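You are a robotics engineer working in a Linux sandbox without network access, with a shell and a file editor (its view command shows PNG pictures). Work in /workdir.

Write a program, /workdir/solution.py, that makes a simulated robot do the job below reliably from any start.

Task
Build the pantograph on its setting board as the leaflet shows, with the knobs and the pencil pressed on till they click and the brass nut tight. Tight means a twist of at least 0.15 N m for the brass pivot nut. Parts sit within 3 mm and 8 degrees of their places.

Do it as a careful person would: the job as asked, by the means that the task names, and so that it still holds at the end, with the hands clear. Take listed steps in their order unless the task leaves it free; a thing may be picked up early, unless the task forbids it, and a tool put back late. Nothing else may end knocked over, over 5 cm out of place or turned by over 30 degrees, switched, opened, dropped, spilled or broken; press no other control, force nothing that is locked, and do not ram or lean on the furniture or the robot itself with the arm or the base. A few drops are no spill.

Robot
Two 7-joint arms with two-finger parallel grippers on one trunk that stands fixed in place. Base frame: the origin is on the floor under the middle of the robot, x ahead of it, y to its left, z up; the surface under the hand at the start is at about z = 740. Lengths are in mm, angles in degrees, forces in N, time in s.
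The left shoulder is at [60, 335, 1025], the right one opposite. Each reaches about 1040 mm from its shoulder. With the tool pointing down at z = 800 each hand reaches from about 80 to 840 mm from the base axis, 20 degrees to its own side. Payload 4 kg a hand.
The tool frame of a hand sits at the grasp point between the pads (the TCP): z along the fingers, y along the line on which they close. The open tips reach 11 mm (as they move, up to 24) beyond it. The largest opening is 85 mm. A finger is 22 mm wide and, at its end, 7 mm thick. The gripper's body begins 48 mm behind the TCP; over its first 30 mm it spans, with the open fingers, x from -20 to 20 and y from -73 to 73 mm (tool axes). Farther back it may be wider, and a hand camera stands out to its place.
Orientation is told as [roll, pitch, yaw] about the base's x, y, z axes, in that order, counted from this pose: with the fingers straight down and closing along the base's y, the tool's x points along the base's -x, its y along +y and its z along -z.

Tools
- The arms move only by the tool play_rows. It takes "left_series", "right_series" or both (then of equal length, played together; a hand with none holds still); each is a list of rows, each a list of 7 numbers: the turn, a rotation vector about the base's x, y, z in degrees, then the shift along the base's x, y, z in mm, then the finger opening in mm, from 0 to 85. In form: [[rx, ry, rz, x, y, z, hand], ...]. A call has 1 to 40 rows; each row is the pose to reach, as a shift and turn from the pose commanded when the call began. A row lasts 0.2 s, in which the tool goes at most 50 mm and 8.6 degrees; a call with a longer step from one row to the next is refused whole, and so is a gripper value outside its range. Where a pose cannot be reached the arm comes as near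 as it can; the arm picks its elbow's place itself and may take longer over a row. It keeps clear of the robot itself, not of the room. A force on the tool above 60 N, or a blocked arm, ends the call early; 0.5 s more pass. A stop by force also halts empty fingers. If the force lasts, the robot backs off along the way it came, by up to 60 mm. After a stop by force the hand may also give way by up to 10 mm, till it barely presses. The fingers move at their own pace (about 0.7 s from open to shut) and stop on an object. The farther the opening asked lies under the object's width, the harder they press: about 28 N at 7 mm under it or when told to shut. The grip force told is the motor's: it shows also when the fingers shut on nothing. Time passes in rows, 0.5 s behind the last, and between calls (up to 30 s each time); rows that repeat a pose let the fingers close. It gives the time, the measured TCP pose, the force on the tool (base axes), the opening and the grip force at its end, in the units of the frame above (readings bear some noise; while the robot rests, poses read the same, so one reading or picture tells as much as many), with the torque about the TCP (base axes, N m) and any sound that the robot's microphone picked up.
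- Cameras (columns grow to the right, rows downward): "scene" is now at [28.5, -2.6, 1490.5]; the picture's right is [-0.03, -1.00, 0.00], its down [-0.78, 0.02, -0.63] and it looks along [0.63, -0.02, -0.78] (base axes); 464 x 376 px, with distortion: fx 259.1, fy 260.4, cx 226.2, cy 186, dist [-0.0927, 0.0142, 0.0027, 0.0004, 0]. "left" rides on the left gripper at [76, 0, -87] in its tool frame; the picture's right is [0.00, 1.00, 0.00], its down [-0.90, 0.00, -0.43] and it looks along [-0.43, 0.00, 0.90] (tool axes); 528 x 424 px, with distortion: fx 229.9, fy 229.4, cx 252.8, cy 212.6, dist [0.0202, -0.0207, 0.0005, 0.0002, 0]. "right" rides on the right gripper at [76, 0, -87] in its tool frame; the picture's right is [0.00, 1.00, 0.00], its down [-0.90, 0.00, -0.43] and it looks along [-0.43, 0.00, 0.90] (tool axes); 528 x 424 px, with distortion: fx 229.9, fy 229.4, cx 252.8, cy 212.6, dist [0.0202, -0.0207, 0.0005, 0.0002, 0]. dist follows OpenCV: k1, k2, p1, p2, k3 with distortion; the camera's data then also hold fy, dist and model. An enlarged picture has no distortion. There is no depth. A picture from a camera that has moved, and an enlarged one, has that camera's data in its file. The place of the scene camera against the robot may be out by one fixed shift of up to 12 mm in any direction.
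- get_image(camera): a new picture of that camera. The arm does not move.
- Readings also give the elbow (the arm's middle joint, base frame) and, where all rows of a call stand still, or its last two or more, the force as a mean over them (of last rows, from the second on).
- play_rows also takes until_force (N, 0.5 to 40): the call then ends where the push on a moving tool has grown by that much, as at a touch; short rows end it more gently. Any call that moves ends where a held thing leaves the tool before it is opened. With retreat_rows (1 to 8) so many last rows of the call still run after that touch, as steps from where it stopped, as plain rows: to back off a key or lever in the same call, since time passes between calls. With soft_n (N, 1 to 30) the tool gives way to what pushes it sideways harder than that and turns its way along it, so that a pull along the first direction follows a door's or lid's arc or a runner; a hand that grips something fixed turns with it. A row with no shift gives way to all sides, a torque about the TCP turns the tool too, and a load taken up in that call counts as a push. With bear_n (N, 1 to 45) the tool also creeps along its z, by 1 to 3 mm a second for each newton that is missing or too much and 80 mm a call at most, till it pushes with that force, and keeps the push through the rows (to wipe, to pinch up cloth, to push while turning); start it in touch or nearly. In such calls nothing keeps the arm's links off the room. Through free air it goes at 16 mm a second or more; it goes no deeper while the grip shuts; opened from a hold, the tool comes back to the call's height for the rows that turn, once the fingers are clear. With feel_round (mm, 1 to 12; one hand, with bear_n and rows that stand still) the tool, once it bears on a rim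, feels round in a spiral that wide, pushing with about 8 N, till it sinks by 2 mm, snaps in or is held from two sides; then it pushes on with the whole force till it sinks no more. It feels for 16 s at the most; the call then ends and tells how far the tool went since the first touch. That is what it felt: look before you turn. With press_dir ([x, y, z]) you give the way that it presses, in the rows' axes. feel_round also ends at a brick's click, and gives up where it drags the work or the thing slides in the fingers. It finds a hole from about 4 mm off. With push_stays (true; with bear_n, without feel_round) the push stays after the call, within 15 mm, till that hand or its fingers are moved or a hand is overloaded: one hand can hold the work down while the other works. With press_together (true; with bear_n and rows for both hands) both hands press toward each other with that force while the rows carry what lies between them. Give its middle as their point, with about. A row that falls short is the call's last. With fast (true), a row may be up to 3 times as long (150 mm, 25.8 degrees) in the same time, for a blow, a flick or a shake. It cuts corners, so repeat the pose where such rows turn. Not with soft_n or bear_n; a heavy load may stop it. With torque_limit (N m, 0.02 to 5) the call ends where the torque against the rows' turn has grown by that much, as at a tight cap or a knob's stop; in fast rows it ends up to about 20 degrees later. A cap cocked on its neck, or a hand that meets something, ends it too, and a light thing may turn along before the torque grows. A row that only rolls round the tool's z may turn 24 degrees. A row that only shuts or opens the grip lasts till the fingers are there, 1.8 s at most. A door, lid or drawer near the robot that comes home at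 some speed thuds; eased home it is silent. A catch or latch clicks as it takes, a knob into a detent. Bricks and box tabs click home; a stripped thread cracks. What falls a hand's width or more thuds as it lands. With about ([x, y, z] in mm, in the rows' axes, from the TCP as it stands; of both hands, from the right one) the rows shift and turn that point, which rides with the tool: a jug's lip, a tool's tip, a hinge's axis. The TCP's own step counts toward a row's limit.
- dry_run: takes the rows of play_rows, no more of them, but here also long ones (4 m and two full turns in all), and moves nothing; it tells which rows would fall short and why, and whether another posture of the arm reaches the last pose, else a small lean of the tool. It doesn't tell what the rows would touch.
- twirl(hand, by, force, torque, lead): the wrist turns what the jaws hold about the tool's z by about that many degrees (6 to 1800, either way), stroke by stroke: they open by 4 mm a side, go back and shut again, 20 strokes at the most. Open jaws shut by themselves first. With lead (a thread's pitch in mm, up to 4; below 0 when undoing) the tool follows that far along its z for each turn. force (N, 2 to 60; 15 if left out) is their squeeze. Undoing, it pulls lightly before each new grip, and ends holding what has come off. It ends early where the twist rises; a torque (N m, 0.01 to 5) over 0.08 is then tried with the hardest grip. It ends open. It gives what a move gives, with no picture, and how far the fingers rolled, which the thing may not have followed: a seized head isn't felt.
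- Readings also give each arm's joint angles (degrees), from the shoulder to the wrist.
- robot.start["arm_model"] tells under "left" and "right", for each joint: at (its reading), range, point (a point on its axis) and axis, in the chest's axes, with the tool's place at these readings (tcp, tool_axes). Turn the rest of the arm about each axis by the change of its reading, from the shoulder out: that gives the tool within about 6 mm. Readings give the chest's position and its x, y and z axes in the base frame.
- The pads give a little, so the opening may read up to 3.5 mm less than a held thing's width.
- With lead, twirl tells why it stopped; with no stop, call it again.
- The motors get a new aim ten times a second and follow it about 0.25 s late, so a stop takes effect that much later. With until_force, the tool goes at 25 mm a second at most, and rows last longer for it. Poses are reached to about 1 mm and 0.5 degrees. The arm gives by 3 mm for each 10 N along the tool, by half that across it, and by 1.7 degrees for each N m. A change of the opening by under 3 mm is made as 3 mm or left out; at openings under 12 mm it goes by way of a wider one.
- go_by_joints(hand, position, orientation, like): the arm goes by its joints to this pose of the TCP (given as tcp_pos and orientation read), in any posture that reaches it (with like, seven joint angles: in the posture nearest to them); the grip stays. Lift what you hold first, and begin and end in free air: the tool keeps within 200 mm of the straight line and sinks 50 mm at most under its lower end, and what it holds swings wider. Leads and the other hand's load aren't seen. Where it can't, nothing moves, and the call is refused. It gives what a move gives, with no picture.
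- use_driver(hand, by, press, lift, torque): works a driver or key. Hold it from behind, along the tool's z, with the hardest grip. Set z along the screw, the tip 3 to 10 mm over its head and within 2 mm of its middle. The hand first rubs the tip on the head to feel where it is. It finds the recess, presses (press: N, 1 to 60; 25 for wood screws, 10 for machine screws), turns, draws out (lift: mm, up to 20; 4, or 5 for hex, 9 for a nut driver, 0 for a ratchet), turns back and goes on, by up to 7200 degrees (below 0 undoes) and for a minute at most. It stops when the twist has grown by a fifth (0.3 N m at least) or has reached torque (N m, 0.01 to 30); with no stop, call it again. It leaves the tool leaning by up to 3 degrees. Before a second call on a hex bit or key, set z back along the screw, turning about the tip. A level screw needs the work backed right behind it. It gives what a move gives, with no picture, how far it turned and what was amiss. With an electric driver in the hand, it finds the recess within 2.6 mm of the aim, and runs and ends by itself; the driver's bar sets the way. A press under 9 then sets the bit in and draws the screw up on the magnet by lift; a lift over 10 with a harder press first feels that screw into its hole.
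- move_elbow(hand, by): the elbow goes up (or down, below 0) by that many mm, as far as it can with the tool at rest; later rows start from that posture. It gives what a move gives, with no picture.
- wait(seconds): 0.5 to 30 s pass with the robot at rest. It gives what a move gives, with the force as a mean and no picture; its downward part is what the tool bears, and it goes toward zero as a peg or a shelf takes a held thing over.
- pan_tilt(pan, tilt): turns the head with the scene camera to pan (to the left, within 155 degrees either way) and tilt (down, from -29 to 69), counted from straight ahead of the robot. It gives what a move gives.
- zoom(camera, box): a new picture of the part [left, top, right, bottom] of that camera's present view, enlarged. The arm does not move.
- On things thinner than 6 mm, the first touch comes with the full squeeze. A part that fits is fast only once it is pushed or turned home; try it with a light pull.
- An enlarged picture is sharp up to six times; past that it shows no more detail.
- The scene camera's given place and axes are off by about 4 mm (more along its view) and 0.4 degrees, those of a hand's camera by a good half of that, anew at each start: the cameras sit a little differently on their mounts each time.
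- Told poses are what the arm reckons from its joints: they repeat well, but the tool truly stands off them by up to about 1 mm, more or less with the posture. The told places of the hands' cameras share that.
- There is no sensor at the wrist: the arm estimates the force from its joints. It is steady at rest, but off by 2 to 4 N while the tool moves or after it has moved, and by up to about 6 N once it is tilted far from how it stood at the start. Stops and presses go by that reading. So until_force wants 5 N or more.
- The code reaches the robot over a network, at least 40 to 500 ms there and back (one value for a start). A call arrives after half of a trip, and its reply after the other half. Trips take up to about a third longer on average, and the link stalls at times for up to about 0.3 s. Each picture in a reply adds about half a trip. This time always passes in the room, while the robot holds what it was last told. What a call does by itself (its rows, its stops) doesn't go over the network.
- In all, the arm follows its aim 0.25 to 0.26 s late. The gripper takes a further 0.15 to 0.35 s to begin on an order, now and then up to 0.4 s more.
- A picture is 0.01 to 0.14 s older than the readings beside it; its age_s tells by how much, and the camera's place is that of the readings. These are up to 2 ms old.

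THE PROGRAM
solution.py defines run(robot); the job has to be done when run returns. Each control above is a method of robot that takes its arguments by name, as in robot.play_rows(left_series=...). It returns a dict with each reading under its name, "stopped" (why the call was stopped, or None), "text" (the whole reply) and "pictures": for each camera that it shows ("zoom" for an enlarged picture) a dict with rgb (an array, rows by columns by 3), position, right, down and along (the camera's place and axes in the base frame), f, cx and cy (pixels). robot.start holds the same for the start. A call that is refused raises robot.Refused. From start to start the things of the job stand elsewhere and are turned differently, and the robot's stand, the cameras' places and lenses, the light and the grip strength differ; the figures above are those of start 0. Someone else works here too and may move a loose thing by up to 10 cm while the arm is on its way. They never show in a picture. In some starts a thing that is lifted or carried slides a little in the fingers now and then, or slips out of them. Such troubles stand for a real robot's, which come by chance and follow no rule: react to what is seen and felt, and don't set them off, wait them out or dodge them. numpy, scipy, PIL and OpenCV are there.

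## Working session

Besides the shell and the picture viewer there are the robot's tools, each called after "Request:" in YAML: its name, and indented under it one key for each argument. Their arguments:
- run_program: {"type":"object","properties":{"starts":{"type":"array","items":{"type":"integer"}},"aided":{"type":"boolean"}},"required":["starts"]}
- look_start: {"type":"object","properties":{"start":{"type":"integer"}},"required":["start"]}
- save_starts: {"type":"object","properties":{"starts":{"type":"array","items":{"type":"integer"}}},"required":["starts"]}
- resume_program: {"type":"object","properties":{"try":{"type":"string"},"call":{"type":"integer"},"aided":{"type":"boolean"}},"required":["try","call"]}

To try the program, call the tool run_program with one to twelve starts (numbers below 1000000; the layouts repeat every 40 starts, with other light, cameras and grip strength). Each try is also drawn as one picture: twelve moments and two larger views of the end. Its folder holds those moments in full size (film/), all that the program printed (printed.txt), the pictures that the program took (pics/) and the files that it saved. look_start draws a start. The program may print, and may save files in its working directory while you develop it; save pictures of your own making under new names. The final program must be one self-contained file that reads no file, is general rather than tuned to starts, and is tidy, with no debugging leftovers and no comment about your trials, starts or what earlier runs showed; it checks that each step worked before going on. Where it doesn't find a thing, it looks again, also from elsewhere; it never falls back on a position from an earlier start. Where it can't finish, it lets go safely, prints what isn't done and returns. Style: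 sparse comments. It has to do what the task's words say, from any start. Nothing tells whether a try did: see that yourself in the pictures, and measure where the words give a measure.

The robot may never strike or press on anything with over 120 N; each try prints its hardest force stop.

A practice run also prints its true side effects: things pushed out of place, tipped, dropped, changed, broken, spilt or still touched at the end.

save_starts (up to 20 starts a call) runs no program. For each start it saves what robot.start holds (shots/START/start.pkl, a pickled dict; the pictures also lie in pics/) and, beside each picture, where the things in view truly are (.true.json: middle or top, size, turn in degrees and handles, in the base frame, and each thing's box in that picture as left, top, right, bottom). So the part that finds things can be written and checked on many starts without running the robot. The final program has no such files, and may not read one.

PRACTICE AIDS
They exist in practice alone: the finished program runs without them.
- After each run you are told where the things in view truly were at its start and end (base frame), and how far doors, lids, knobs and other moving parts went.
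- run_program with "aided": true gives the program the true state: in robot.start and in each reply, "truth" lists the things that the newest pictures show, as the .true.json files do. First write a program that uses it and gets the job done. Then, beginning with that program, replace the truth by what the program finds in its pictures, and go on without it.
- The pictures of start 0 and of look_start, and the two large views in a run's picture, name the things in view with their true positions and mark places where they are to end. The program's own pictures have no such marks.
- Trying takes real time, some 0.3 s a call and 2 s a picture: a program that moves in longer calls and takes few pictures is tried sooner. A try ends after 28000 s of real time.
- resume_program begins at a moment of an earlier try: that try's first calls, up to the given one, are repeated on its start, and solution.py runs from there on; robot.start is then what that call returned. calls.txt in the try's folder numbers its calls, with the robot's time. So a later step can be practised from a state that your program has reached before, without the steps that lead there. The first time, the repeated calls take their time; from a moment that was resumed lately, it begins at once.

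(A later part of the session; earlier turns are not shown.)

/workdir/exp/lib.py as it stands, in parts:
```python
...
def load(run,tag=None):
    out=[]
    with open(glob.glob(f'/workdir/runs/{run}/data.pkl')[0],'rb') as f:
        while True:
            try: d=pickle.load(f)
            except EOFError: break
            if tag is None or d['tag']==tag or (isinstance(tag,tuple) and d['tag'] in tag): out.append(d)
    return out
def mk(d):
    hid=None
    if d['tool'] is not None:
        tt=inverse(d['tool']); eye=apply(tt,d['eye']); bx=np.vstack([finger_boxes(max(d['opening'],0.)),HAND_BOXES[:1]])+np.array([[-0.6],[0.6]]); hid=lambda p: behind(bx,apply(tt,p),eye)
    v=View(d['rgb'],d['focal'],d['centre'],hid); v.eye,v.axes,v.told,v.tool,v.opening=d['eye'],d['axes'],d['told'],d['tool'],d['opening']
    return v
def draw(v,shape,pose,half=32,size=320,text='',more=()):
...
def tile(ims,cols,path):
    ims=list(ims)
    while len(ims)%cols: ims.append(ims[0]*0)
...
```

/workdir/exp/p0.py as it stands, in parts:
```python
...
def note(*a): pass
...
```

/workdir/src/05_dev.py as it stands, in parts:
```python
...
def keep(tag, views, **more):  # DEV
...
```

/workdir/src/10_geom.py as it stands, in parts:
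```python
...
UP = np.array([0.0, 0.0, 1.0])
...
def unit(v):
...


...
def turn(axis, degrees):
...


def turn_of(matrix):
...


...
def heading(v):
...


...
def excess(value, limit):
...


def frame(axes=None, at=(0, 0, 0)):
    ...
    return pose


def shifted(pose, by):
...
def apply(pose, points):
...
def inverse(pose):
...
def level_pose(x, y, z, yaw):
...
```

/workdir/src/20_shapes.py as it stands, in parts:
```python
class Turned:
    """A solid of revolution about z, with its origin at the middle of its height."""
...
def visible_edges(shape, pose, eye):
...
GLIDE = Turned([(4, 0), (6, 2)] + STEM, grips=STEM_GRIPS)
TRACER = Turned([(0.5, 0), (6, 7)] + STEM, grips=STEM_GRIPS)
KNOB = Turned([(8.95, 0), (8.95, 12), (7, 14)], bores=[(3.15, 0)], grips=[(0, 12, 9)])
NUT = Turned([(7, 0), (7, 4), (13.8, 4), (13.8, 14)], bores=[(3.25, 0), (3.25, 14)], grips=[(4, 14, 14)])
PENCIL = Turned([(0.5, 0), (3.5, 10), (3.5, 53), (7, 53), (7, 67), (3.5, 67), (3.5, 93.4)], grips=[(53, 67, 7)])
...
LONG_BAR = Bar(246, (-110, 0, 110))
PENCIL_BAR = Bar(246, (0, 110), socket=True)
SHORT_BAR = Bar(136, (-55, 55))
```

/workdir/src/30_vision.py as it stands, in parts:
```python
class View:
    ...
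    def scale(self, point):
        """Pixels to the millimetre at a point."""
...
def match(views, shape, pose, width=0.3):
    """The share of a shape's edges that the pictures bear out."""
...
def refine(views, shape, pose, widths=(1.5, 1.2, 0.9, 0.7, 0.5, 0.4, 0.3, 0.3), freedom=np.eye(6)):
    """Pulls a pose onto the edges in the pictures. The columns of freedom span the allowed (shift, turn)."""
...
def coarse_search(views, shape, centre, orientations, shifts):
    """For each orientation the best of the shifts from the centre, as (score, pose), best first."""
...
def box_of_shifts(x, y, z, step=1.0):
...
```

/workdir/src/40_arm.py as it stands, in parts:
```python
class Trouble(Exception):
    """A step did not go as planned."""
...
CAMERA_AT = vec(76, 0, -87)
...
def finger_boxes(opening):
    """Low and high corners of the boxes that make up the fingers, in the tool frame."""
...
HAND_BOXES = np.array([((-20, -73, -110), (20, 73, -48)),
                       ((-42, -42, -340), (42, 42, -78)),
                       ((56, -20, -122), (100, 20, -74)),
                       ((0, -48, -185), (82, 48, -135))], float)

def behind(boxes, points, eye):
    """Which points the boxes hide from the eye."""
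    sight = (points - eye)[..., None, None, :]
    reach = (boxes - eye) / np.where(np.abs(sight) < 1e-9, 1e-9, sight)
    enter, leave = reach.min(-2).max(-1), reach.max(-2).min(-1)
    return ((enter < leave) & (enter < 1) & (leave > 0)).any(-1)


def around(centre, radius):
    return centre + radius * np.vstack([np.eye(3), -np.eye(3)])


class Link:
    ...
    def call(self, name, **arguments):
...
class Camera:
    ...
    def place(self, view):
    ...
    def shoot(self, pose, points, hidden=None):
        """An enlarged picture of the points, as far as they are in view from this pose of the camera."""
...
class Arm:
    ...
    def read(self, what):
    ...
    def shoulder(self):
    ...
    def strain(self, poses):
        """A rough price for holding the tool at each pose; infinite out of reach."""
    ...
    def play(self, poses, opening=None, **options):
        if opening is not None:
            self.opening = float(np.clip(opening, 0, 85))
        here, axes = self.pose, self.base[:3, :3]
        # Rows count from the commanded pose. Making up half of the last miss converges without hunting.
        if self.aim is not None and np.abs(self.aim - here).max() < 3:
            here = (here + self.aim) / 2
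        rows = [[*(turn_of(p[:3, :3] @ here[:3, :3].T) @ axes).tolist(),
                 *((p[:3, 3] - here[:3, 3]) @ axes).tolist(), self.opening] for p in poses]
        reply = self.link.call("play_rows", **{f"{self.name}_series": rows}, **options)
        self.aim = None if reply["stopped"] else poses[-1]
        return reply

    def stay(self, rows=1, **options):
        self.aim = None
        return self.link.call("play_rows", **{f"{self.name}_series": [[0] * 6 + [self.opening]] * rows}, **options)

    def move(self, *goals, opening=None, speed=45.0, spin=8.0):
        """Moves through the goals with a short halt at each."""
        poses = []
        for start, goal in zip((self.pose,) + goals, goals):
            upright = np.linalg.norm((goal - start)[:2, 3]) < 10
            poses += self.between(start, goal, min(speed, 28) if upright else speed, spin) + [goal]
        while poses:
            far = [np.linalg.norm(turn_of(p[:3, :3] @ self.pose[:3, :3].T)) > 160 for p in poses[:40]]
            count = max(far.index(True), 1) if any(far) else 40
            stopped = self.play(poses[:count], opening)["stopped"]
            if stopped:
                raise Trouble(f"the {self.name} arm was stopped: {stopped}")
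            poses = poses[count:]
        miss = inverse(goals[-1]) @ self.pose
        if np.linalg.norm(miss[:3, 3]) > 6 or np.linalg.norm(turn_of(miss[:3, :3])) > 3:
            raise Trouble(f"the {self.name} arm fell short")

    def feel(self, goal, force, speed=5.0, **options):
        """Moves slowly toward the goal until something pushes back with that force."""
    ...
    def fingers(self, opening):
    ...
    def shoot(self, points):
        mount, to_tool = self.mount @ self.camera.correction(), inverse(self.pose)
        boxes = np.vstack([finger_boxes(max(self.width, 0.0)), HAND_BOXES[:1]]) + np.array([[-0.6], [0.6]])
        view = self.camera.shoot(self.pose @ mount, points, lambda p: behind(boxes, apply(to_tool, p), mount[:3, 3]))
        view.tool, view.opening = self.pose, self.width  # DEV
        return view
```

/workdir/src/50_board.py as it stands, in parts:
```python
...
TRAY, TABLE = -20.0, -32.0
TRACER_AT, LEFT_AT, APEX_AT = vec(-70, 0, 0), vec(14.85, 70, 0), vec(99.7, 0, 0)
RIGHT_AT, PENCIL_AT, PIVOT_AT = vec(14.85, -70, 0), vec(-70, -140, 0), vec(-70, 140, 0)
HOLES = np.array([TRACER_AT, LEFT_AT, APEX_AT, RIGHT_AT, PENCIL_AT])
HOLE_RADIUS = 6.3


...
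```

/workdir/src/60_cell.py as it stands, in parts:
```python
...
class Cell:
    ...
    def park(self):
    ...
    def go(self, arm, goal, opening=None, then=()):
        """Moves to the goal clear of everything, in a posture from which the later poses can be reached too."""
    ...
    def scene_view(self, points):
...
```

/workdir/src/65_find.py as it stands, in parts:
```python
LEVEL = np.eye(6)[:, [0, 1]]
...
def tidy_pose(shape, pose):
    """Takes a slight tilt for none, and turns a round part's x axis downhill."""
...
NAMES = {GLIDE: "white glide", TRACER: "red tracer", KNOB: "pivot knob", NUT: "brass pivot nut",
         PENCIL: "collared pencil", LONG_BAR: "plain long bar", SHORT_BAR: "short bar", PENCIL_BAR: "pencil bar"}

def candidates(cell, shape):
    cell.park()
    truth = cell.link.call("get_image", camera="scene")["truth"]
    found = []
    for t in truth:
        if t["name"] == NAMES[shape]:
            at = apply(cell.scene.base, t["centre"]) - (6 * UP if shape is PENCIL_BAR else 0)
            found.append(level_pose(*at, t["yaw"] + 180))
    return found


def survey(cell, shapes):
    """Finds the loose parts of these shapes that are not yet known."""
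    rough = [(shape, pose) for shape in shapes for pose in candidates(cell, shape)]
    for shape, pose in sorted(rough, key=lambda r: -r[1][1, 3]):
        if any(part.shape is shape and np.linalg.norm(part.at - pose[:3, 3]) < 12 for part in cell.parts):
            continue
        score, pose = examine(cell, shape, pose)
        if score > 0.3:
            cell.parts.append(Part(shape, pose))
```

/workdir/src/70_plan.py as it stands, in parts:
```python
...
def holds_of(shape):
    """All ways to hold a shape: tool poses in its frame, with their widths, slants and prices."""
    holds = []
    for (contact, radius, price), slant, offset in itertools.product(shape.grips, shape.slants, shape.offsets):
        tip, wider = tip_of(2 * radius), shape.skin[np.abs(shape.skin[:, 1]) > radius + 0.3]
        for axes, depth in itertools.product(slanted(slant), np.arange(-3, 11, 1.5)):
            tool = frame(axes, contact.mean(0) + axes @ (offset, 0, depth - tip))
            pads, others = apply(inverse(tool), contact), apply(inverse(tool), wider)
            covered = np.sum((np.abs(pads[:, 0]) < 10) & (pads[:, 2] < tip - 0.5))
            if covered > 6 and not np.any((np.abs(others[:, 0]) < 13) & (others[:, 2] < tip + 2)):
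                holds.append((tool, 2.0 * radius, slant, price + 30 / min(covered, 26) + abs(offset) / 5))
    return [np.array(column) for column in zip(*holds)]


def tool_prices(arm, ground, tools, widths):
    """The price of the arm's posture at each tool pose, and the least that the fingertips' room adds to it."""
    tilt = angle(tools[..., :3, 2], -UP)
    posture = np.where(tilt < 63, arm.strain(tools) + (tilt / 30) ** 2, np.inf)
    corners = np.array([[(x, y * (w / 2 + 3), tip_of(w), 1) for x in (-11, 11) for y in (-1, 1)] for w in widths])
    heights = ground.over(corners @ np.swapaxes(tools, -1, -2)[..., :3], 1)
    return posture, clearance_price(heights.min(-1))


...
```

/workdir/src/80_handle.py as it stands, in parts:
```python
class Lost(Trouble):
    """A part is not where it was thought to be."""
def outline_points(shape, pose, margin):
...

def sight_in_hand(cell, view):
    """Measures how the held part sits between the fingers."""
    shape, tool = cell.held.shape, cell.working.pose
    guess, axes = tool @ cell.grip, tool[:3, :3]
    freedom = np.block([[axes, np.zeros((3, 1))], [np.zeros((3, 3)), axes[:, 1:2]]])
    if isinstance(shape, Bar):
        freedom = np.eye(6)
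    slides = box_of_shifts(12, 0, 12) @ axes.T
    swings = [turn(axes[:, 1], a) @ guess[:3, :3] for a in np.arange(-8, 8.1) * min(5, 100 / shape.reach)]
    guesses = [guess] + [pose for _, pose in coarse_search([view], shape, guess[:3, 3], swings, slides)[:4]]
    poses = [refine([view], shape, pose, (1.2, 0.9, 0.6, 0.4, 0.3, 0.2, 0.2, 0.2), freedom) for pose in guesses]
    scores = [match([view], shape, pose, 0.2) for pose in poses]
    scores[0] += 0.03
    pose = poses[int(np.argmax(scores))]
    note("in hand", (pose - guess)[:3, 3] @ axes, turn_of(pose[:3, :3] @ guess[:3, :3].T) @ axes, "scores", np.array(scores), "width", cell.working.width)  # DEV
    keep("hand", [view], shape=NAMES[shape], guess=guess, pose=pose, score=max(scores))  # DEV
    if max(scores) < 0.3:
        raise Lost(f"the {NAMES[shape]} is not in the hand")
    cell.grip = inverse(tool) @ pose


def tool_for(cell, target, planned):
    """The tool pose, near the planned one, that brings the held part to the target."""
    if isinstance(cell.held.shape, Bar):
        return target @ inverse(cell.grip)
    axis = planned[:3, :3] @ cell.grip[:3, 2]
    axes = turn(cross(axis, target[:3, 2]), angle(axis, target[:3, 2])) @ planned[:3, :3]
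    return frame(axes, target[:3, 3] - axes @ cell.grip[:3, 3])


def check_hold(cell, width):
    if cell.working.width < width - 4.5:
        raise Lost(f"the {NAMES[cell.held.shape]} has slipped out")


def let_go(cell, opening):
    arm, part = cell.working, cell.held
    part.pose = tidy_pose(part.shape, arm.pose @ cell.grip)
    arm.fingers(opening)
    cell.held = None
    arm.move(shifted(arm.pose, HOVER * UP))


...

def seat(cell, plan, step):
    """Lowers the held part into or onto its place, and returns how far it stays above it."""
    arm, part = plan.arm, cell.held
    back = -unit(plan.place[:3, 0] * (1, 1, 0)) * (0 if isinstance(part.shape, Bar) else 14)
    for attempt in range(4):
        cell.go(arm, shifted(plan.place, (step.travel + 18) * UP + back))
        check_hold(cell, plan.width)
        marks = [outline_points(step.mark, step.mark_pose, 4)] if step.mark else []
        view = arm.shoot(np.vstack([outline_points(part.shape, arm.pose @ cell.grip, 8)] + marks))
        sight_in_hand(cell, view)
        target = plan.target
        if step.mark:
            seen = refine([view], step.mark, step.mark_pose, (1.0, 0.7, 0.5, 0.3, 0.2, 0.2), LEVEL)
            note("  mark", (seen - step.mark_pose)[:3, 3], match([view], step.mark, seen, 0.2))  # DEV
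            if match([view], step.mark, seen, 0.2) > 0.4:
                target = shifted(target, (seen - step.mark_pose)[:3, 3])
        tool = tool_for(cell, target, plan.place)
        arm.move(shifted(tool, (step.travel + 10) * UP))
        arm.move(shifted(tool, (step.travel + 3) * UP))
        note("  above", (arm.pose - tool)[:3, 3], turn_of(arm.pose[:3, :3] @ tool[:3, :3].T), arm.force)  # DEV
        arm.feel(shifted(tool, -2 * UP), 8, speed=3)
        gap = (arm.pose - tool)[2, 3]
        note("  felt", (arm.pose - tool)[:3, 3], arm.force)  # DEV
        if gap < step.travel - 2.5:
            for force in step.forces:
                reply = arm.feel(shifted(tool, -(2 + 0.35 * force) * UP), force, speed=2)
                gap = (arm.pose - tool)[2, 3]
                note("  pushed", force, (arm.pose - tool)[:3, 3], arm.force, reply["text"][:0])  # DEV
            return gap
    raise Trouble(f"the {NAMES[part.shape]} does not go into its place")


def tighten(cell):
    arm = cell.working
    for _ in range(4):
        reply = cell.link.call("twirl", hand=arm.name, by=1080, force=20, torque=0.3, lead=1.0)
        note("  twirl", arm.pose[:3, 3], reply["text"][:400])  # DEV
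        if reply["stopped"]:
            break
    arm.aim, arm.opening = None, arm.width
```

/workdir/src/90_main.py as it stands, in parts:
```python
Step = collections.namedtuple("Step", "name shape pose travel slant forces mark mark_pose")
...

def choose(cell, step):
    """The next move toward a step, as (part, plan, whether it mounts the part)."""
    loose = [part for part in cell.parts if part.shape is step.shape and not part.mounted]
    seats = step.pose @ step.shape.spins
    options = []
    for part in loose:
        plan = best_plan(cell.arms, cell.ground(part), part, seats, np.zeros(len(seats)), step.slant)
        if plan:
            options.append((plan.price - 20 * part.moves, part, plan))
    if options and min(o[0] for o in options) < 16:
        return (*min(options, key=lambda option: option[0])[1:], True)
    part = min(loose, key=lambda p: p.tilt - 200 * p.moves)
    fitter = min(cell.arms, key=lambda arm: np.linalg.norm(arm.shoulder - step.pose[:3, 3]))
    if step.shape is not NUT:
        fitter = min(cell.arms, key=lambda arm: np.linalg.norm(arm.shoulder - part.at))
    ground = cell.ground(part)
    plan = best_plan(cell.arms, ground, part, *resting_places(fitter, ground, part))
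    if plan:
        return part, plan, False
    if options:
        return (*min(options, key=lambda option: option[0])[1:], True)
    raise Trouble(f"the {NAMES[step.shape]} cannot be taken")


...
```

Request:
run_program:
  starts: [0]
  aided: true

```text
start 0: the program ran to its end; ended at 334 s after 210 calls; force stops 0; side effects: pg short0 is still touched; picture: runs/010_start0/film.png
truly, at the start (base frame, mm): white glide middle [704.0, 358.0, 776.0], turned -150.0 degrees; white glide middle [773.0, 310.0, 776.0], turned -28.0 degrees; red tracer middle [532.0, 371.0, 764.0], turned 73.0 degrees; white glide middle [488.0, 371.0, 764.0], turned -18.0 degrees; plain long bar middle [620.0, 165.0, 764.0], turned -180.0 degrees; short bar middle [620.0, 230.0, 764.0], turned -180.0 degrees; pencil bar middle [620.0, -285.0, 770.0], turned -180.0 degrees; short bar middle [620.0, -350.0, 764.0], turned -180.0 degrees; pivot knob middle [453.0, -373.0, 747.0], turned 131.0 degrees; pivot knob middle [538.0, -459.0, 759.0], turned -115.0 degrees; pivot knob middle [521.0, -354.0, 759.0], turned 135.0 degrees; brass pivot nut middle [495.0, -169.0, 759.0], turned 80.0 degrees; collared pencil middle [745.0, -360.0, 801.0], turned -90.0 degrees; pantograph parts board middle [620.0, -60.0, 774.0], turned -90.0 degrees; setting board middle [645.0, -60.0, 776.0], turned -90.0 degrees
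truly, at the end (base frame, mm): white glide middle [660.0, -130.0, 783.0], turned 165.0 degrees; white glide middle [660.0, 10.0, 783.0], turned -56.0 degrees; red tracer middle [576.0, -60.0, 783.0], turned 32.0 degrees; white glide middle [715.0, -90.0, 783.0], turned -43.0 degrees; plain long bar middle [660.0, 10.0, 788.0], turned 141.0 degrees; short bar middle [613.0, -96.0, 826.0], turned 43.0 degrees; pencil bar middle [620.0, -285.0, 770.0], turned -180.0 degrees; short bar middle [620.0, -350.0, 764.0], turned -180.0 degrees; pivot knob middle [453.0, -373.0, 747.0], turned 131.0 degrees; pivot knob middle [538.0, -459.0, 759.0], turned -115.0 degrees; pivot knob middle [521.0, -354.0, 759.0], turned 135.0 degrees; brass pivot nut middle [495.0, -169.0, 759.0], turned 80.0 degrees; collared pencil middle [745.0, -360.0, 801.0], turned -90.0 degrees; setting board middle [645.0, -60.0, 776.0], turned -90.0 degrees; pantograph parts board middle [620.0, -60.0, 774.0], turned -90.0 degrees; pantograph leaflet middle [917.0, -63.0, 873.0], turned -91.0 degrees
the white glide in the apex hole the right arm fell short
the red tracer in the tracer hole the left arm fell short
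the plain long bar the left arm fell short
the lower short bar play_rows was refused: row 1 steps farther than a row can; nothing moved
```

```bash
cd /workdir; cut -c1-260 runs/010_start0/log.txt
```

```text
  35.7 #16 cal right 22 [ 0.49  0.11 -3.82 -0.17  0.39  0.07  1.03  6.87 -0.56 -0.14] [644.98 -60.87 772.56] 0.1
  62.1 #28 cal left 19 [ 1.33 -0.06 -2.22 -0.1   0.05  0.04  0.92  6.47 -0.02  0.03] [645.08 -60.46 772.02] 0.14
  62.1 #28 cal scene 5 [ -2.28   3.23 -13.68   0.1    0.44  -0.26  -0.     0.     0.    -0.  ] [645.08 -60.46 772.02] 0.04
  78.4 #42 examine red tracer [-113.34  431.4    -8.02] -> [-113.8   431.71   -8.23] tilt 0.0 score 0.72
  83.2 #46 examine white glide [-157.34  431.37   -8.02] -> [-157.9   431.48   -7.96] tilt 0.0 score 0.7
  89.0 #50 examine white glide [ 58.67 418.5    3.98] -> [ 58.36 418.67   4.1 ] tilt 0.0 score 0.71
  94.2 #54 examine white glide [127.7  370.54   3.98] -> [127.6  370.46   4.28] tilt 0.0 score 0.67
  99.7 #58 examine short bar [-25.25 290.45  -8.02] -> [-25.55 290.53  -8.55] tilt 0.0 score 0.79
 104.2 #62 examine plain long bar [-25.21 225.45  -8.02] -> [-24.95 225.57  -8.53] tilt 0.0 score 0.6
 113.5 #67 examine brass pivot nut [-150.01 -108.63  -13.02] -> [-150.52 -108.99  -13.13] tilt 0.0 score 0.71
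 119.4 #71 examine pencil bar [ -24.94 -224.55   -8.02] -> [ -25.3  -225.07   -8.48] tilt 0.0 score 0.69
 124.0 #75 examine short bar [ -24.9  -289.55   -8.02] -> [ -25.74 -290.41   -8.35] tilt 0.0 score 0.87
 128.6 #79 examine pivot knob [-123.9  -293.61  -13.02] -> [-124.81 -294.36  -13.54] tilt 0.0 score 0.74
 134.2 #83 examine collared pencil [ 100.1  -299.47   28.98] -> [  99.5  -300.65   29.28] tilt 0.0 score 0.44
 140.3 #87 examine pivot knob [-191.89 -312.65  -25.02] -> [-192.88 -313.08  -25.61] tilt 0.0 score 0.83
 145.6 #91 examine pivot knob [-106.84 -398.6   -13.02] -> [-108.05 -399.53  -13.33] tilt 0.0 score 0.81
 145.6 #91 == the white glide in the apex hole mount right price 3.26 part [-157.9   431.48   -7.96] 0.0 pick [   0.   30. -120.] place [   0.   30. -135.] to [99.7  0.  11.1] 0.0 w 6.0 (np.float64(19.0), np.float64(19.0)) [-5.   -8.67 30.49]
 151.5 #93 hover [ 1.62 -0.02  0.  ] 0.0 score 0.88
 155.1 #95   at pick [ 0.17 -0.11 -0.49] [-0.6  0.2  0.2]
 156.4 #96   closed 5.9 26.4 [ 0.07 -0.11 -0.29] [-0.7  0.2  0.2]
 161.0 #98 in hand [ 0.18  1.41 -0.51] [-0.    0.36  0.  ] scores [0.69 0.27 0.19 0.27 0.27] width 5.9
 161.0 #98   mark [ 0.19 -0.43  0.  ] 0.68
 163.7 #100   above [ 0.42 -0.6  16.31] [0.09 0.28 0.  ] [-0.7  0.1  0.5]
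 165.9 #101   felt [0.52 0.1  0.51] [-0.9 -1.2  2.4]
 167.4 #102   pushed 10 [0.52 0.1  0.41] [-1.81 -2.    8.3 ] 
 170.5 #104 TROUBLE the right arm fell short
 170.5 #104 == the white glide in the apex hole mount right price 1.9 part [100.72  -0.23  11.61] 0.0 pick [   0.   15. -150.] place [   0.   15. -150.] to [99.7  0.  11.1] 0.0 w 6.0 (np.float64(19.0), np.float64(19.0)) [-4.49 -2.59 32.49]
 175.0 #106 hover [-0.66  0.23  0.  ] 0.0 score 0.67
 178.5 #108   at pick [-0.15 -0.48 -0.26] [-0.8  0.4  0.9]
 179.8 #109   closed 5.9 26.4 [-0.35  0.22  0.14] [-1.1  1.2  1. ]
 181.9 #111 in hand [-10.62   1.42  13.98] [-0.   -0.89  0.  ] scores [0.5  0.35 0.28 0.48 0.56] width 5.9
 181.9 #111   mark [ 0.02 -0.36  0.  ] 0.81
 184.6 #113   above [-0.22  0.19 16.04] [-0.08 -0.06 -0.07] [-0.  -0.2  2.1]
 186.8 #114   felt [ 0.08 -0.01 -1.46] [-0.5 -0.2  0.4]
 188.1 #115   pushed 10 [ 0.38  0.09 -3.26] [-1.3 -1.4  2.9] 
 190.8 #118 after [ 5.63  2.87 12.64] 0.72 0.18
 190.8 #118 == the white glide in the left hole mount left price 1.66 part [127.6  370.46   4.28] 0.0 pick [  0.  15. 165.] place [  0.  15. 150.] to [14.85 70.   11.1 ] 0.0 w 6.0 (np.float64(19.0), np.float64(19.0)) [-4.63  1.24 31.04]
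 199.5 #121 hover [-0.02 -0.08  0.  ] 0.0 score 0.85
 203.2 #123   at pick [ 0.25  0.31 -0.23] [ 1.1 -0.1  0.3]
 204.8 #124   closed 5.9 26.6 [-0.05  0.31 -0.53] [ 1.   0.  -0.1]
 208.5 #126 in hand [0.03 0.02 0.4 ] [ 0.    0.32 -0.  ] scores [0.59 0.34 0.42 0.45 0.16] width 5.9
 208.5 #126   mark [-0.15  0.2   0.  ] 0.89
 211.2 #128   above [-0.71  0.11 16.77] [ 0.11 -0.2   0.09] [ 0.7  0.4 -0.7]
 213.4 #129   felt [ 0.19 -0.19 -0.43] [-1.3  1.2  4.4]
 214.7 #130   pushed 10 [ 0.19 -0.29 -0.43] [-4.   2.7 11. ] 
 217.8 #133 after [-0.06  0.14 -0.21] 0.69 0.67
 217.8 #133 == the white glide in the right hole mount left price 2.7 part [ 58.36 418.67   4.1 ] 0.0 pick [  0.  15. 180.] place [  0.  15. 135.] to [ 14.85 -70.    11.1 ] 0.0 w 6.0 (np.float64(19.0), np.float64(19.0)) [-5.18  0.   32.49]
 221.0 #135 hover [ 0.16 -0.06  0.  ] 0.0 score 0.78
 225.0 #137   at pick [-0.07  0.19  0.3 ] [ 0.4  0.7 -0.9]
 226.3 #138   closed 5.9 26.3 [0.13 0.09 0.1 ] [ 0.3  0.6 -0.9]
 230.9 #140 in hand [-0.27  0.02  0.5 ] [-0.    0.54  0.  ] scores [0.69 0.4  0.36 0.65 0.17] width 5.9
 230.9 #140   mark [-0.34  0.1   0.  ] 0.88
 233.6 #142   above [ 0.7 -0.1 16.4] [-0.03 -0.03  0.23] [0.9 1.6 1.2]
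 235.7 #143   felt [-0.2 -0.3 -0.6] [-1.3  0.6  3.7]
 237.1 #144   pushed 10 [-0.2 -0.2 -0.7] [-2.3  0.5  7.2] 
 240.2 #147 after [-0.5  -0.15  0.03] 0.7 0.33
 240.2 #147 == the red tracer in the tracer hole mount left price 1.16 part [-113.8   431.71   -8.23] 0.0 pick [  0.   0. 180.] place [  0.   0. 135.] to [-70.    0.   11.1] 0.0 w 6.0 (np.float64(19.0), np.float64(19.0)) [ 0.    0.   33.17]
 244.2 #149 hover [-0.39 -0.22  0.  ] 0.0 score 0.8
 248.4 #151   at pick [ 0.56  0.21 -0.05] [ 1.1  0.1 -0.5]
 249.9 #152   closed 5.9 26.7 [ 0.36  0.11 -0.15] [ 1.   0.1 -0.7]
 254.1 #154 in hand [0.4  0.35 0.06] [-0.    0.31 -0.  ] scores [0.79 0.76 0.7  0.49 0.52] width 5.9
 254.1 #154   mark [-0.15  0.22  0.  ] 0.94
 256.8 #156   above [ 0.03  0.05 16.2 ] [0.07 0.21 0.04] [-0.6  1.1  0.2]
 259.0 #157   felt [ 0.23 -0.35 -0.2 ] [-1.   1.6  4. ]
 260.3 #158   pushed 10 [ 0.23 -0.35 -0.2 ] [-2.9  3.  10.1] 
 263.4 #160 TROUBLE the left arm fell short
 263.4 #160 == the red tracer in the tracer hole mount left price 1.15 part [-70.    -0.13  10.9 ] 0.0 pick [  0.   0. 135.] place [  0.   0. 135.] to [-70.    0.   11.1] 0.0 w 6.0 (np.float64(19.0), np.float64(19.0)) [ 0.    0.   33.17]
 264.6 #162 hover [0.17 0.38 0.  ] 0.0 score 0.83
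 268.1 #164   at pick [0.35 0.07 0.01] [-0.   1.5  0.1]
 269.6 #165   closed 5.9 26.7 [0.15 0.07 0.21] [-0.3  0.1  0.1]
 271.8 #167 in hand [-0.19  0.06  0.19] [-0.    0.11  0.  ] scores [0.75 0.73 0.73 0.56 0.62] width 5.9
 271.8 #167   mark [-0.12  0.49  0.  ] 0.92
 274.5 #169   above [-0.01  0.11 15.51] [-0.15  0.13  0.03] [2.  1.9 0.2]
 276.5 #170   felt [ 0.09 -0.09 -0.69] [0.4 1.3 3.1]
 277.8 #171   pushed 10 [ 0.09 -0.19 -0.69] [-1.4  3.   8.4] 
 280.9 #174 after [-0.05  0.23 -0.96] 0.83 0.74
 280.9 #174 == the plain long bar mount left price 2.61 part [-24.95 225.57  -8.53] 0.0 pick [   0.      0.   -179.92] place [  0.     0.   140.48] to [14.85 70.   16.  ] 0.0 w 20.0 (np.float64(33.0), np.float64(33.0)) [-32.     0.    19.82]
 284.0 #176 hover [-1.23  0.23  0.  ] -0.11 score 0.68
 286.9 #178   at pick [-0.24  0.01  0.29] [-0.1  1.5  1.5]
 288.2 #179   closed 20.0 27.9 [-0.24  0.11  0.29] [-0.   0.4  1.2]
 291.1 #181 in hand [ 0.79 -0.77 -0.48] [ 3.01 -0.15 -0.05] scores [0.73 0.7  0.7  0.69 0.69] width 20.0
 293.9 #183   above [-0.25 -0.11 26.62] [ 0.23  0.26 -0.1 ] [-0.3  1.5 -2. ]
 296.6 #184   felt [0.65 0.39 0.02] [ 3.2 -0.9  4.7]
 297.9 #185   pushed 10 [ 0.65  0.39 -0.28] [ 1.8  0.5 10.2] 
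 301.2 #187 TROUBLE the left arm fell short
 301.2 #187 == the plain long bar mount left price 2.53 part [15.7  70.55 15.81] 0.0 pick [  0.     0.   140.78] place [  0.     0.   140.48] to [14.85 70.   16.  ] 0.0 w 20.0 (np.float64(33.0), np.float64(33.0)) [-32.     0.    19.82]
 303.0 #189 hover [-0.05  0.57  0.  ] 0.49 score 0.62
 305.9 #191   at pick [-0.12 -0.99  0.15] [0.1 2.  0.7]
 307.2 #192   closed 20.5 28.2 [ 0.38 -0.29 -0.05] [-1.2 -0.9 -0.4]
 308.6 #194 in hand [-0.65 -0.38  0.04] [ 3.57 -0.11  0.22] scores [0.74 0.71 0.71 0.71 0.71] width 20.0
 311.3 #196   above [ 0.2  -0.18 26.24] [ 0.05  0.1  -0.06] [-1.5  0.4 -0.6]
 314.1 #197   felt [ 0.1   0.02 -0.36] [1.5 2.6 2.3]
 315.4 #198   pushed 10 [ 0.3   0.02 -0.46] [-0.7  3.7  8.6] 
 318.9 #201 after [-0.36  0.43  0.24] 0.66 0.56
 318.9 #201 == the lower short bar mount left price 1.52 part [-25.55 290.53  -8.55] 0.0 pick [   0.     10.   -179.94] place [  0.    10.   140.48] to [-27.57 -35.    16.  ] 0.0 w 20.0 (np.float64(33.0), np.float64(33.0)) [-3.18  0.   18.04]
 322.1 #203 hover [0.02 0.06 0.  ] -0.08 score 0.74
 324.9 #205   at pick [ 0.36  0.16 -0.21] [0.3 2.2 0.7]
 326.2 #206   closed 20.0 27.9 [ 0.26  0.16 -0.71] [-0.5  1.2  0. ]
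 329.6 #208 in hand [-0.04 -0.76  1.78] [6.07 1.59 0.69] scores [0.75 0.4  0.4  0.41 0.42] width 20.0
 333.4 #209   > play_rows  {'left hand out of reach, approached as far as the arm can': 'row 13 (row 13: joint 4 at its end (1 is at the shoulder); short by 2.0 mm and 4.0 degrees)'}
 333.4 #209 TROUBLE play_rows was refused: row 1 steps farther than a row can; nothing moved
```

```bash
cd /workdir; cat >> exp/lib.py <<'E'
SH={n:s for s,n in NAMES.items()}
E
cat > exp/show.py <<'E'
# show.py run tags [indices] : overlays of kept pictures
exec(open('/workdir/exp/lib.py').read())
ims=[]
D=load(sys.argv[1],tuple(sys.argv[2].split(',')))
if len(sys.argv)>3: D=[d for d in D if any(abs(d['time']-float(t))<0.3 for t in sys.argv[3].split(','))]
for d in D:
    for x in d['views']:
        v=mk(x); sh=SH[d['shape']]
        ims.append(draw(v,sh,d['pose'],min(sh.reach*1.25+10,110),int(__import__('os').environ.get('S',330)),f"{d['time']:.0f} {d['tag']} {d.get('score',0):.2f}"))
tile(ims,min(len(ims),int(__import__('os').environ.get('C',5))),'/workdir/view/a.png')
E
python3 exp/show.py 010_start0 hand
```

```text
(no output)
```

View /workdir/view/a.png

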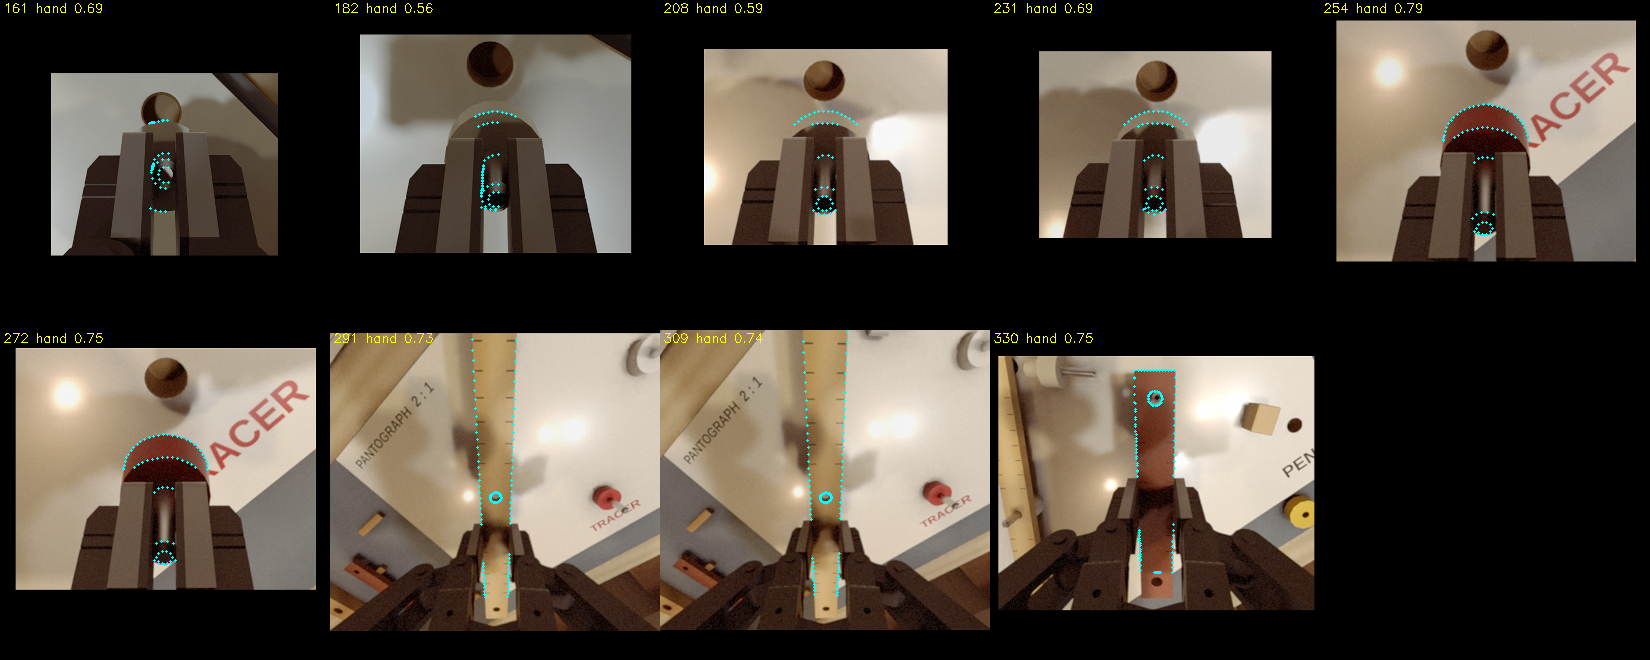

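```bash
cd /workdir; cat > tools/sub.py <<'E'
def sub(f,a,b):
    f='/workdir/src/'+f if '/' not in f else f
    s=open(f).read(); assert s.count(a)==1,(f,s.count(a),a); open(f,'w').write(s.replace(a,b))
def cut(f,a,b,new):
    f='/workdir/src/'+f if '/' not in f else f
    s=open(f).read(); i=s.index(a); j=s.index(b,i) if b else len(s); open(f,'w').write(s[:i]+new+s[j:])
E
python3 - <<'E'
exec(open('/workdir/tools/sub.py').read())
A='40_arm.py'
sub(A,'''        # Rows count from the commanded pose. Making up half of the last miss converges without hunting.
        if self.aim is not None and np.abs(self.aim - here).max() < 3:
            here = (here + self.aim) / 2
''','''        # Rows count from the commanded pose. Making up half of a small miss converges without hunting.
        if self.aim is not None:
            here = (here + self.aim) / 2 if np.abs(self.aim - here).max() < 1.8 else self.aim
''')
sub(A,'''        self.aim = None if reply["stopped"] else poses[-1]
''','''        self.aim = None if reply["stopped"] or "out of reach" in reply["text"] else poses[-1]
''')
sub(A,'''    def stay(self, rows=1, **options):
        self.aim = None
''','''    def stay(self, rows=1, **options):
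        if options:
            self.aim = None
''')
sub(A,'''            poses = poses[count:]
        miss = inverse(goals[-1]) @ self.pose
        if np.linalg.norm(miss[:3, 3]) > 6 or np.linalg.norm(turn_of(miss[:3, :3])) > 3:
            raise Trouble(f"the {self.name} arm fell short")
''','''            miss, poses = inverse(poses[:count][-1]) @ self.pose, poses[count:]
            if np.linalg.norm(miss[:3, 3]) > 6 or np.linalg.norm(turn_of(miss[:3, :3])) > 3:
                self.aim = None
                raise Trouble(f"the {self.name} arm fell short")
''')
sub(A,'''        boxes = np.vstack([finger_boxes(max(self.width, 0.0)), HAND_BOXES[:1]]) + np.array([[-0.6], [0.6]])
        view = self.camera.shoot(self.pose @ mount, points, lambda p: behind(boxes, apply(to_tool, p), mount[:3, 3]))
''','''        opening = max(self.width, 0.0)
        view = self.camera.shoot(self.pose @ mount, points,
                                 lambda p: behind_gripper(apply(to_tool, p), mount[:3, 3], opening))
''')
cut(A,'def behind(','def around(','''def behind_gripper(points, eye, opening):
    """Which points of the tool frame the gripper hides from the eye."""
    boxes = np.vstack([finger_boxes(opening), HAND_BOXES[:1]]) + np.array([[-0.6], [0.6]])
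    sight = (points - eye)[..., None, None, :]
    reach = (boxes - eye) / np.where(np.abs(sight) < 1e-9, 1e-9, sight)
    enter, leave = reach.min(-2).max(-1), reach.max(-2).min(-1)
    return ((enter < leave) & (enter < 1) & (leave > 0)).any(-1)


''')
sub('/workdir/exp/lib.py',"bx=np.vstack([finger_boxes(max(d['opening'],0.)),HAND_BOXES[:1]])+np.array([[-0.6],[0.6]]); hid=lambda p: behind(bx,apply(tt,p),eye)","hid=lambda p: behind_gripper(apply(tt,p),eye,max(d['opening'],0.))")
P='70_plan.py'
sub(P,'''                holds.append((tool, 2.0 * radius, slant, price + 30 / min(covered, 26) + abs(offset) / 5))
''','''                hidden = behind_gripper(visible_edges(shape, inverse(tool), CAMERA_AT)[0], CAMERA_AT, 2 * radius)
                flaws = 30 / min(covered, 26) + abs(offset) / 5 + 8 * hidden.mean() ** 2
                holds.append((tool, 2.0 * radius, slant, price + flaws))
''')
sub(P,'''    posture = np.where(tilt < 63, arm.strain(tools) + (tilt / 30) ** 2, np.inf)
''','''    across = excess(arm.side * (arm.shoulder[1] - tools[..., 1, 3]), 480) / 60
    posture = np.where(tilt < 63, arm.strain(tools) + (tilt / 30) ** 2 + across, np.inf)
''')
H='80_handle.py'
cut(H,'def sight_in_hand','def tool_for','''def sight_in_hand(cell, view):
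    """Measures how the held part sits between the fingers."""
    shape, tool = cell.held.shape, cell.working.pose
    guess, axes = tool @ cell.grip, tool[:3, :3]
    freedom = np.block([[axes, np.zeros((3, 1))], [np.zeros((3, 3)), axes[:, 1:2]]])

    def fit(start):
        pose = refine([view], shape, start, (1.2, 0.9, 0.6, 0.4, 0.3, 0.2, 0.2, 0.2), freedom)
        return match([view], shape, pose, 0.2), pose

    score, pose = fit(guess)
    slides = box_of_shifts(12, 0, 12) @ axes.T
    swings = [turn(axes[:, 1], a) @ guess[:3, :3] for a in np.arange(-8, 8.1) * min(5, 100 / shape.reach)]
    others = [fit(start) for _, start in coarse_search([view], shape, pose[:3, 3], swings, slides)[:6]]
    note("in hand", (pose - guess)[:3, 3] @ axes, (turn_of(pose[:3, :3] @ guess[:3, :3].T) @ axes)[1], "score", score, np.array([o[0] for o in others]), "width", cell.working.width)  # DEV
    score, pose = max([(score + 0.08, pose)] + others, key=lambda option: option[0])
    if np.linalg.norm((pose - guess)[:3, 3]) > 2: note("  SLID", (pose - guess)[:3, 3] @ axes, (turn_of(pose[:3, :3] @ guess[:3, :3].T) @ axes)[1])  # DEV
    keep("hand", [view], shape=NAMES[shape], guess=guess, pose=pose, score=score)  # DEV
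    if score < 0.3:
        raise Lost(f"the {NAMES[shape]} is not in the hand")
    cell.grip = inverse(tool) @ pose


def offset_of(view, marks):
    """How far the marks of a place show beside where they should be."""
    total, weights = np.zeros(3), 1.0
    for shape, pose in marks:
        seen = refine([view], shape, pose, (1.0, 0.7, 0.5, 0.3, 0.2, 0.2), LEVEL)
        score, shift = match([view], shape, seen, 0.2), (seen - pose)[:3, 3]
        note("  mark", shift, score, view.scale(pose[:3, 3]))  # DEV
        if score > 0.4 and np.linalg.norm(shift) < 2.5:
            weight = (score * view.scale(pose[:3, 3])) ** 2
            total, weights = total + weight * shift, weights + weight
    return total / weights


''')
sub(H,'''    part.pose = tidy_pose(part.shape, arm.pose @ cell.grip)
    arm.fingers(opening)
''','''    part.pose = tidy_pose(part.shape, arm.pose @ cell.grip)
    arm.play([arm.pose])
    arm.fingers(opening)
''')
cut(H,'def seat(','def tighten','''def seat(cell, plan, step):
    """Lowers the held part into or onto its place, and returns how far it stays above it."""
    arm, part = plan.arm, cell.held
    aside = 28 * plan.place[:3, 1] if isinstance(part.shape, Bar) else -16 * unit(plan.place[:3, 0] * (1, 1, 0))
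    marks = [outline_points(shape, pose, 4) for shape, pose in step.marks]
    for attempt in range(4):
        cell.go(arm, shifted(plan.place, (step.travel + 18) * UP + aside))
        check_hold(cell, plan.width)
        view = arm.shoot(np.vstack([outline_points(part.shape, arm.pose @ cell.grip, 8)] + marks))
        sight_in_hand(cell, view)
        tool = tool_for(cell, shifted(plan.target, offset_of(view, step.marks)), plan.place)
        arm.move(shifted(tool, (step.travel + 10) * UP))
        arm.move(shifted(tool, (step.travel + 3) * UP))
        note("  above", (arm.pose - tool)[:3, 3], turn_of(arm.pose[:3, :3] @ tool[:3, :3].T), arm.force)  # DEV
        arm.feel(shifted(tool, -2 * UP), 8, speed=3)
        gap = (arm.pose - tool)[2, 3]
        note("  felt", (arm.pose - tool)[:3, 3], arm.force)  # DEV
        if gap < step.travel - 2.5:
            for force in step.forces:
                reply = arm.feel(shifted(tool, -(2 + 0.35 * force) * UP), force, speed=2)
                gap = (arm.pose - tool)[2, 3]
                note("  pushed", force, (arm.pose - tool)[:3, 3], arm.force, reply["text"][:0])  # DEV
            return gap
        arm.move(shifted(tool, (step.travel + 10) * UP))
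    raise Trouble(f"the {NAMES[part.shape]} does not go into its place")


''')
cut('90_main.py','Step = ','def choose','''Step = collections.namedtuple("Step", "name shape pose travel slant forces marks")
HOLE = Turned([(HOLE_RADIUS, 0), (HOLE_RADIUS, 0.01)])
SOCKET = Turned([(9, 0), (9, 12)], bores=[(3.9, 12)])


def standing(shape, at, bottom):
    return frame(at=at + (bottom + shape.half) * UP)


def spanning(start, end, bottom):
    return level_pose(*((start + end) / 2 + (bottom + 4) * UP), heading(end - start))


def pin(at, bottom):
    """What shows of the pin or screw at a joint above some height, as (shape, pose)."""
    height = (28 if at is PIVOT_AT else PIN_TOP) - bottom
    shape = Turned([(3, 0), (3, height - 1.5), (1.7, height)])
    return shape, standing(shape, at, bottom)


def leaflet_steps():
    joints = (("apex", APEX_AT), ("left", LEFT_AT), ("right", RIGHT_AT), ("tracer", TRACER_AT))
    steps = []
    for name, at in joints:
        shape = TRACER if name == "tracer" else GLIDE
        steps.append(Step(f"the {NAMES[shape]} in the {name} hole", shape, standing(shape, at, -13), 13, 45, (10,),
                          [(HOLE, frame(at=at))]))
    for name, shape, start, end, bottom, pins in (
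            ("the plain long bar", LONG_BAR, PIVOT_AT, APEX_AT, 12, (PIVOT_AT, LEFT_AT, APEX_AT)),
            ("the lower short bar", SHORT_BAR, TRACER_AT, RIGHT_AT, 12, (TRACER_AT, RIGHT_AT)),
            ("the upper short bar", SHORT_BAR, TRACER_AT, LEFT_AT, 20, (TRACER_AT, LEFT_AT)),
            ("the pencil bar", PENCIL_BAR, PENCIL_AT, APEX_AT, 20, (RIGHT_AT, APEX_AT))):
        steps.append(Step(name, shape, spanning(start, end, bottom), PIN_TOP - bottom, 30, (10,),
                          [pin(at, bottom) for at in pins]))
    for name, at in joints:
        steps.append(Step(f"the knob on the {name} pin", KNOB, standing(KNOB, at, 28), PIN_TOP - 28, 30, (15, 25, 35),
                          [pin(at, 28)]))
    steps.append(Step("the brass nut", NUT, standing(NUT, PIVOT_AT, 24), 4, 0, (), [pin(PIVOT_AT, 20)]))
    steps.append(Step("the pencil", PENCIL, standing(PENCIL, PENCIL_AT, -13), 53, 45, (15, 25, 35),
                      [(SOCKET, standing(SOCKET, PENCIL_AT, 28))]))
    return steps


''')
sub('50_board.py','HOLE_RADIUS = 6.3\n','HOLE_RADIUS, PIN_TOP = 6.3, 35.2\n')
sub('65_find.py','''    truth = cell.link.call("get_image", camera="scene")["truth"]
''','''    truth = cell.link.call("get_image", camera="scene")["truth"]
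''')
sub('65_find.py','''def candidates(cell, shape):
    cell.park()
    truth = cell.link.call("get_image", camera="scene")["truth"]
''','''def candidates(cell, shape, truth):
''')
sub('65_find.py','''    rough = [(shape, pose) for shape in shapes for pose in candidates(cell, shape)]
''','''    cell.park()
    truth = cell.scene_view(np.array([(x, y, TRAY) for x in (-260, 260) for y in (-560, 560)])) and cell.link.state["truth"]
    rough = [(shape, pose) for shape in shapes for pose in candidates(cell, shape, truth)]
''')
E
tools/build.sh dev; python3 exp/p0.py 0 | cut -c1-150
```

```text
1438 solution.py
start 0 [645.0, -60.0, 776.0]
   white glide in the M l 6.1 [128. 370.   4.] 0 [  0.  15. 165.] [  0.  15. 150.]  22.0 1.3s
   white glide in the M l 3.8 [-157.  431.   -8.] 0 [  0.   0. 180.] [  0.   0. 150.]  22.0 0.2s
   white glide in the M l 4.8 [ 59. 418.   4.] 0 [  0.  15. 150.] [  0.  15. 135.]  22.0 0.1s
   red tracer in the  M l 2.5 [-113.  431.   -8.] 0 [  0.   0. 180.] [  0.   0. 135.]  22.0 1.1s
   plain long bar M l 3.3 [-25. 225.  -8.] 0 [   0.    0. -180.] [  0.   0. 140.]  20.0 0.8s
   lower short bar M r 2.1 [ -25. -290.   -8.] 0 [  0.   0. 180.] [  0.   0. 140.]  20.0 0.6s
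   upper short bar M l 2.8 [-25. 290.  -8.] 0 [  0. -10. 180.] [  0. -10.  40.]  20.0 0.1s
   pencil bar M r 3.7 [ -25. -225.   -8.] 0 [   0.  -10. -180.] [   0.  -10. -140.]  20.0 0.9s
   knob on the apex p M r 5.8 [-124. -294.  -13.] 0 [   0.   15. -120.] [   0.   15. -150.]  18.0 0.9s
   knob on the left p M r 5.8 [-107. -399.  -13.] 0 [  0.  15. 105.] [   0.   15. -135.]  18.0 0.3s
   knob on the right  M r 5.8 [-192. -313.  -25.] 0 [  0.   0. 180.] [   0.    0. -150.]  18.0 0.2s
  (missing) the knob on the tracer pin
   brass nut M r 2.7 [-150. -109.  -13.] 0 [   0.    0. -150.] [   0.    0. -135.]  28.0 0.7s
   pencil M r 3.1 [ 100. -300.   29.] 0 [  0.  15. 180.] [   0.   15. -135.]  14.0 1.0s
```

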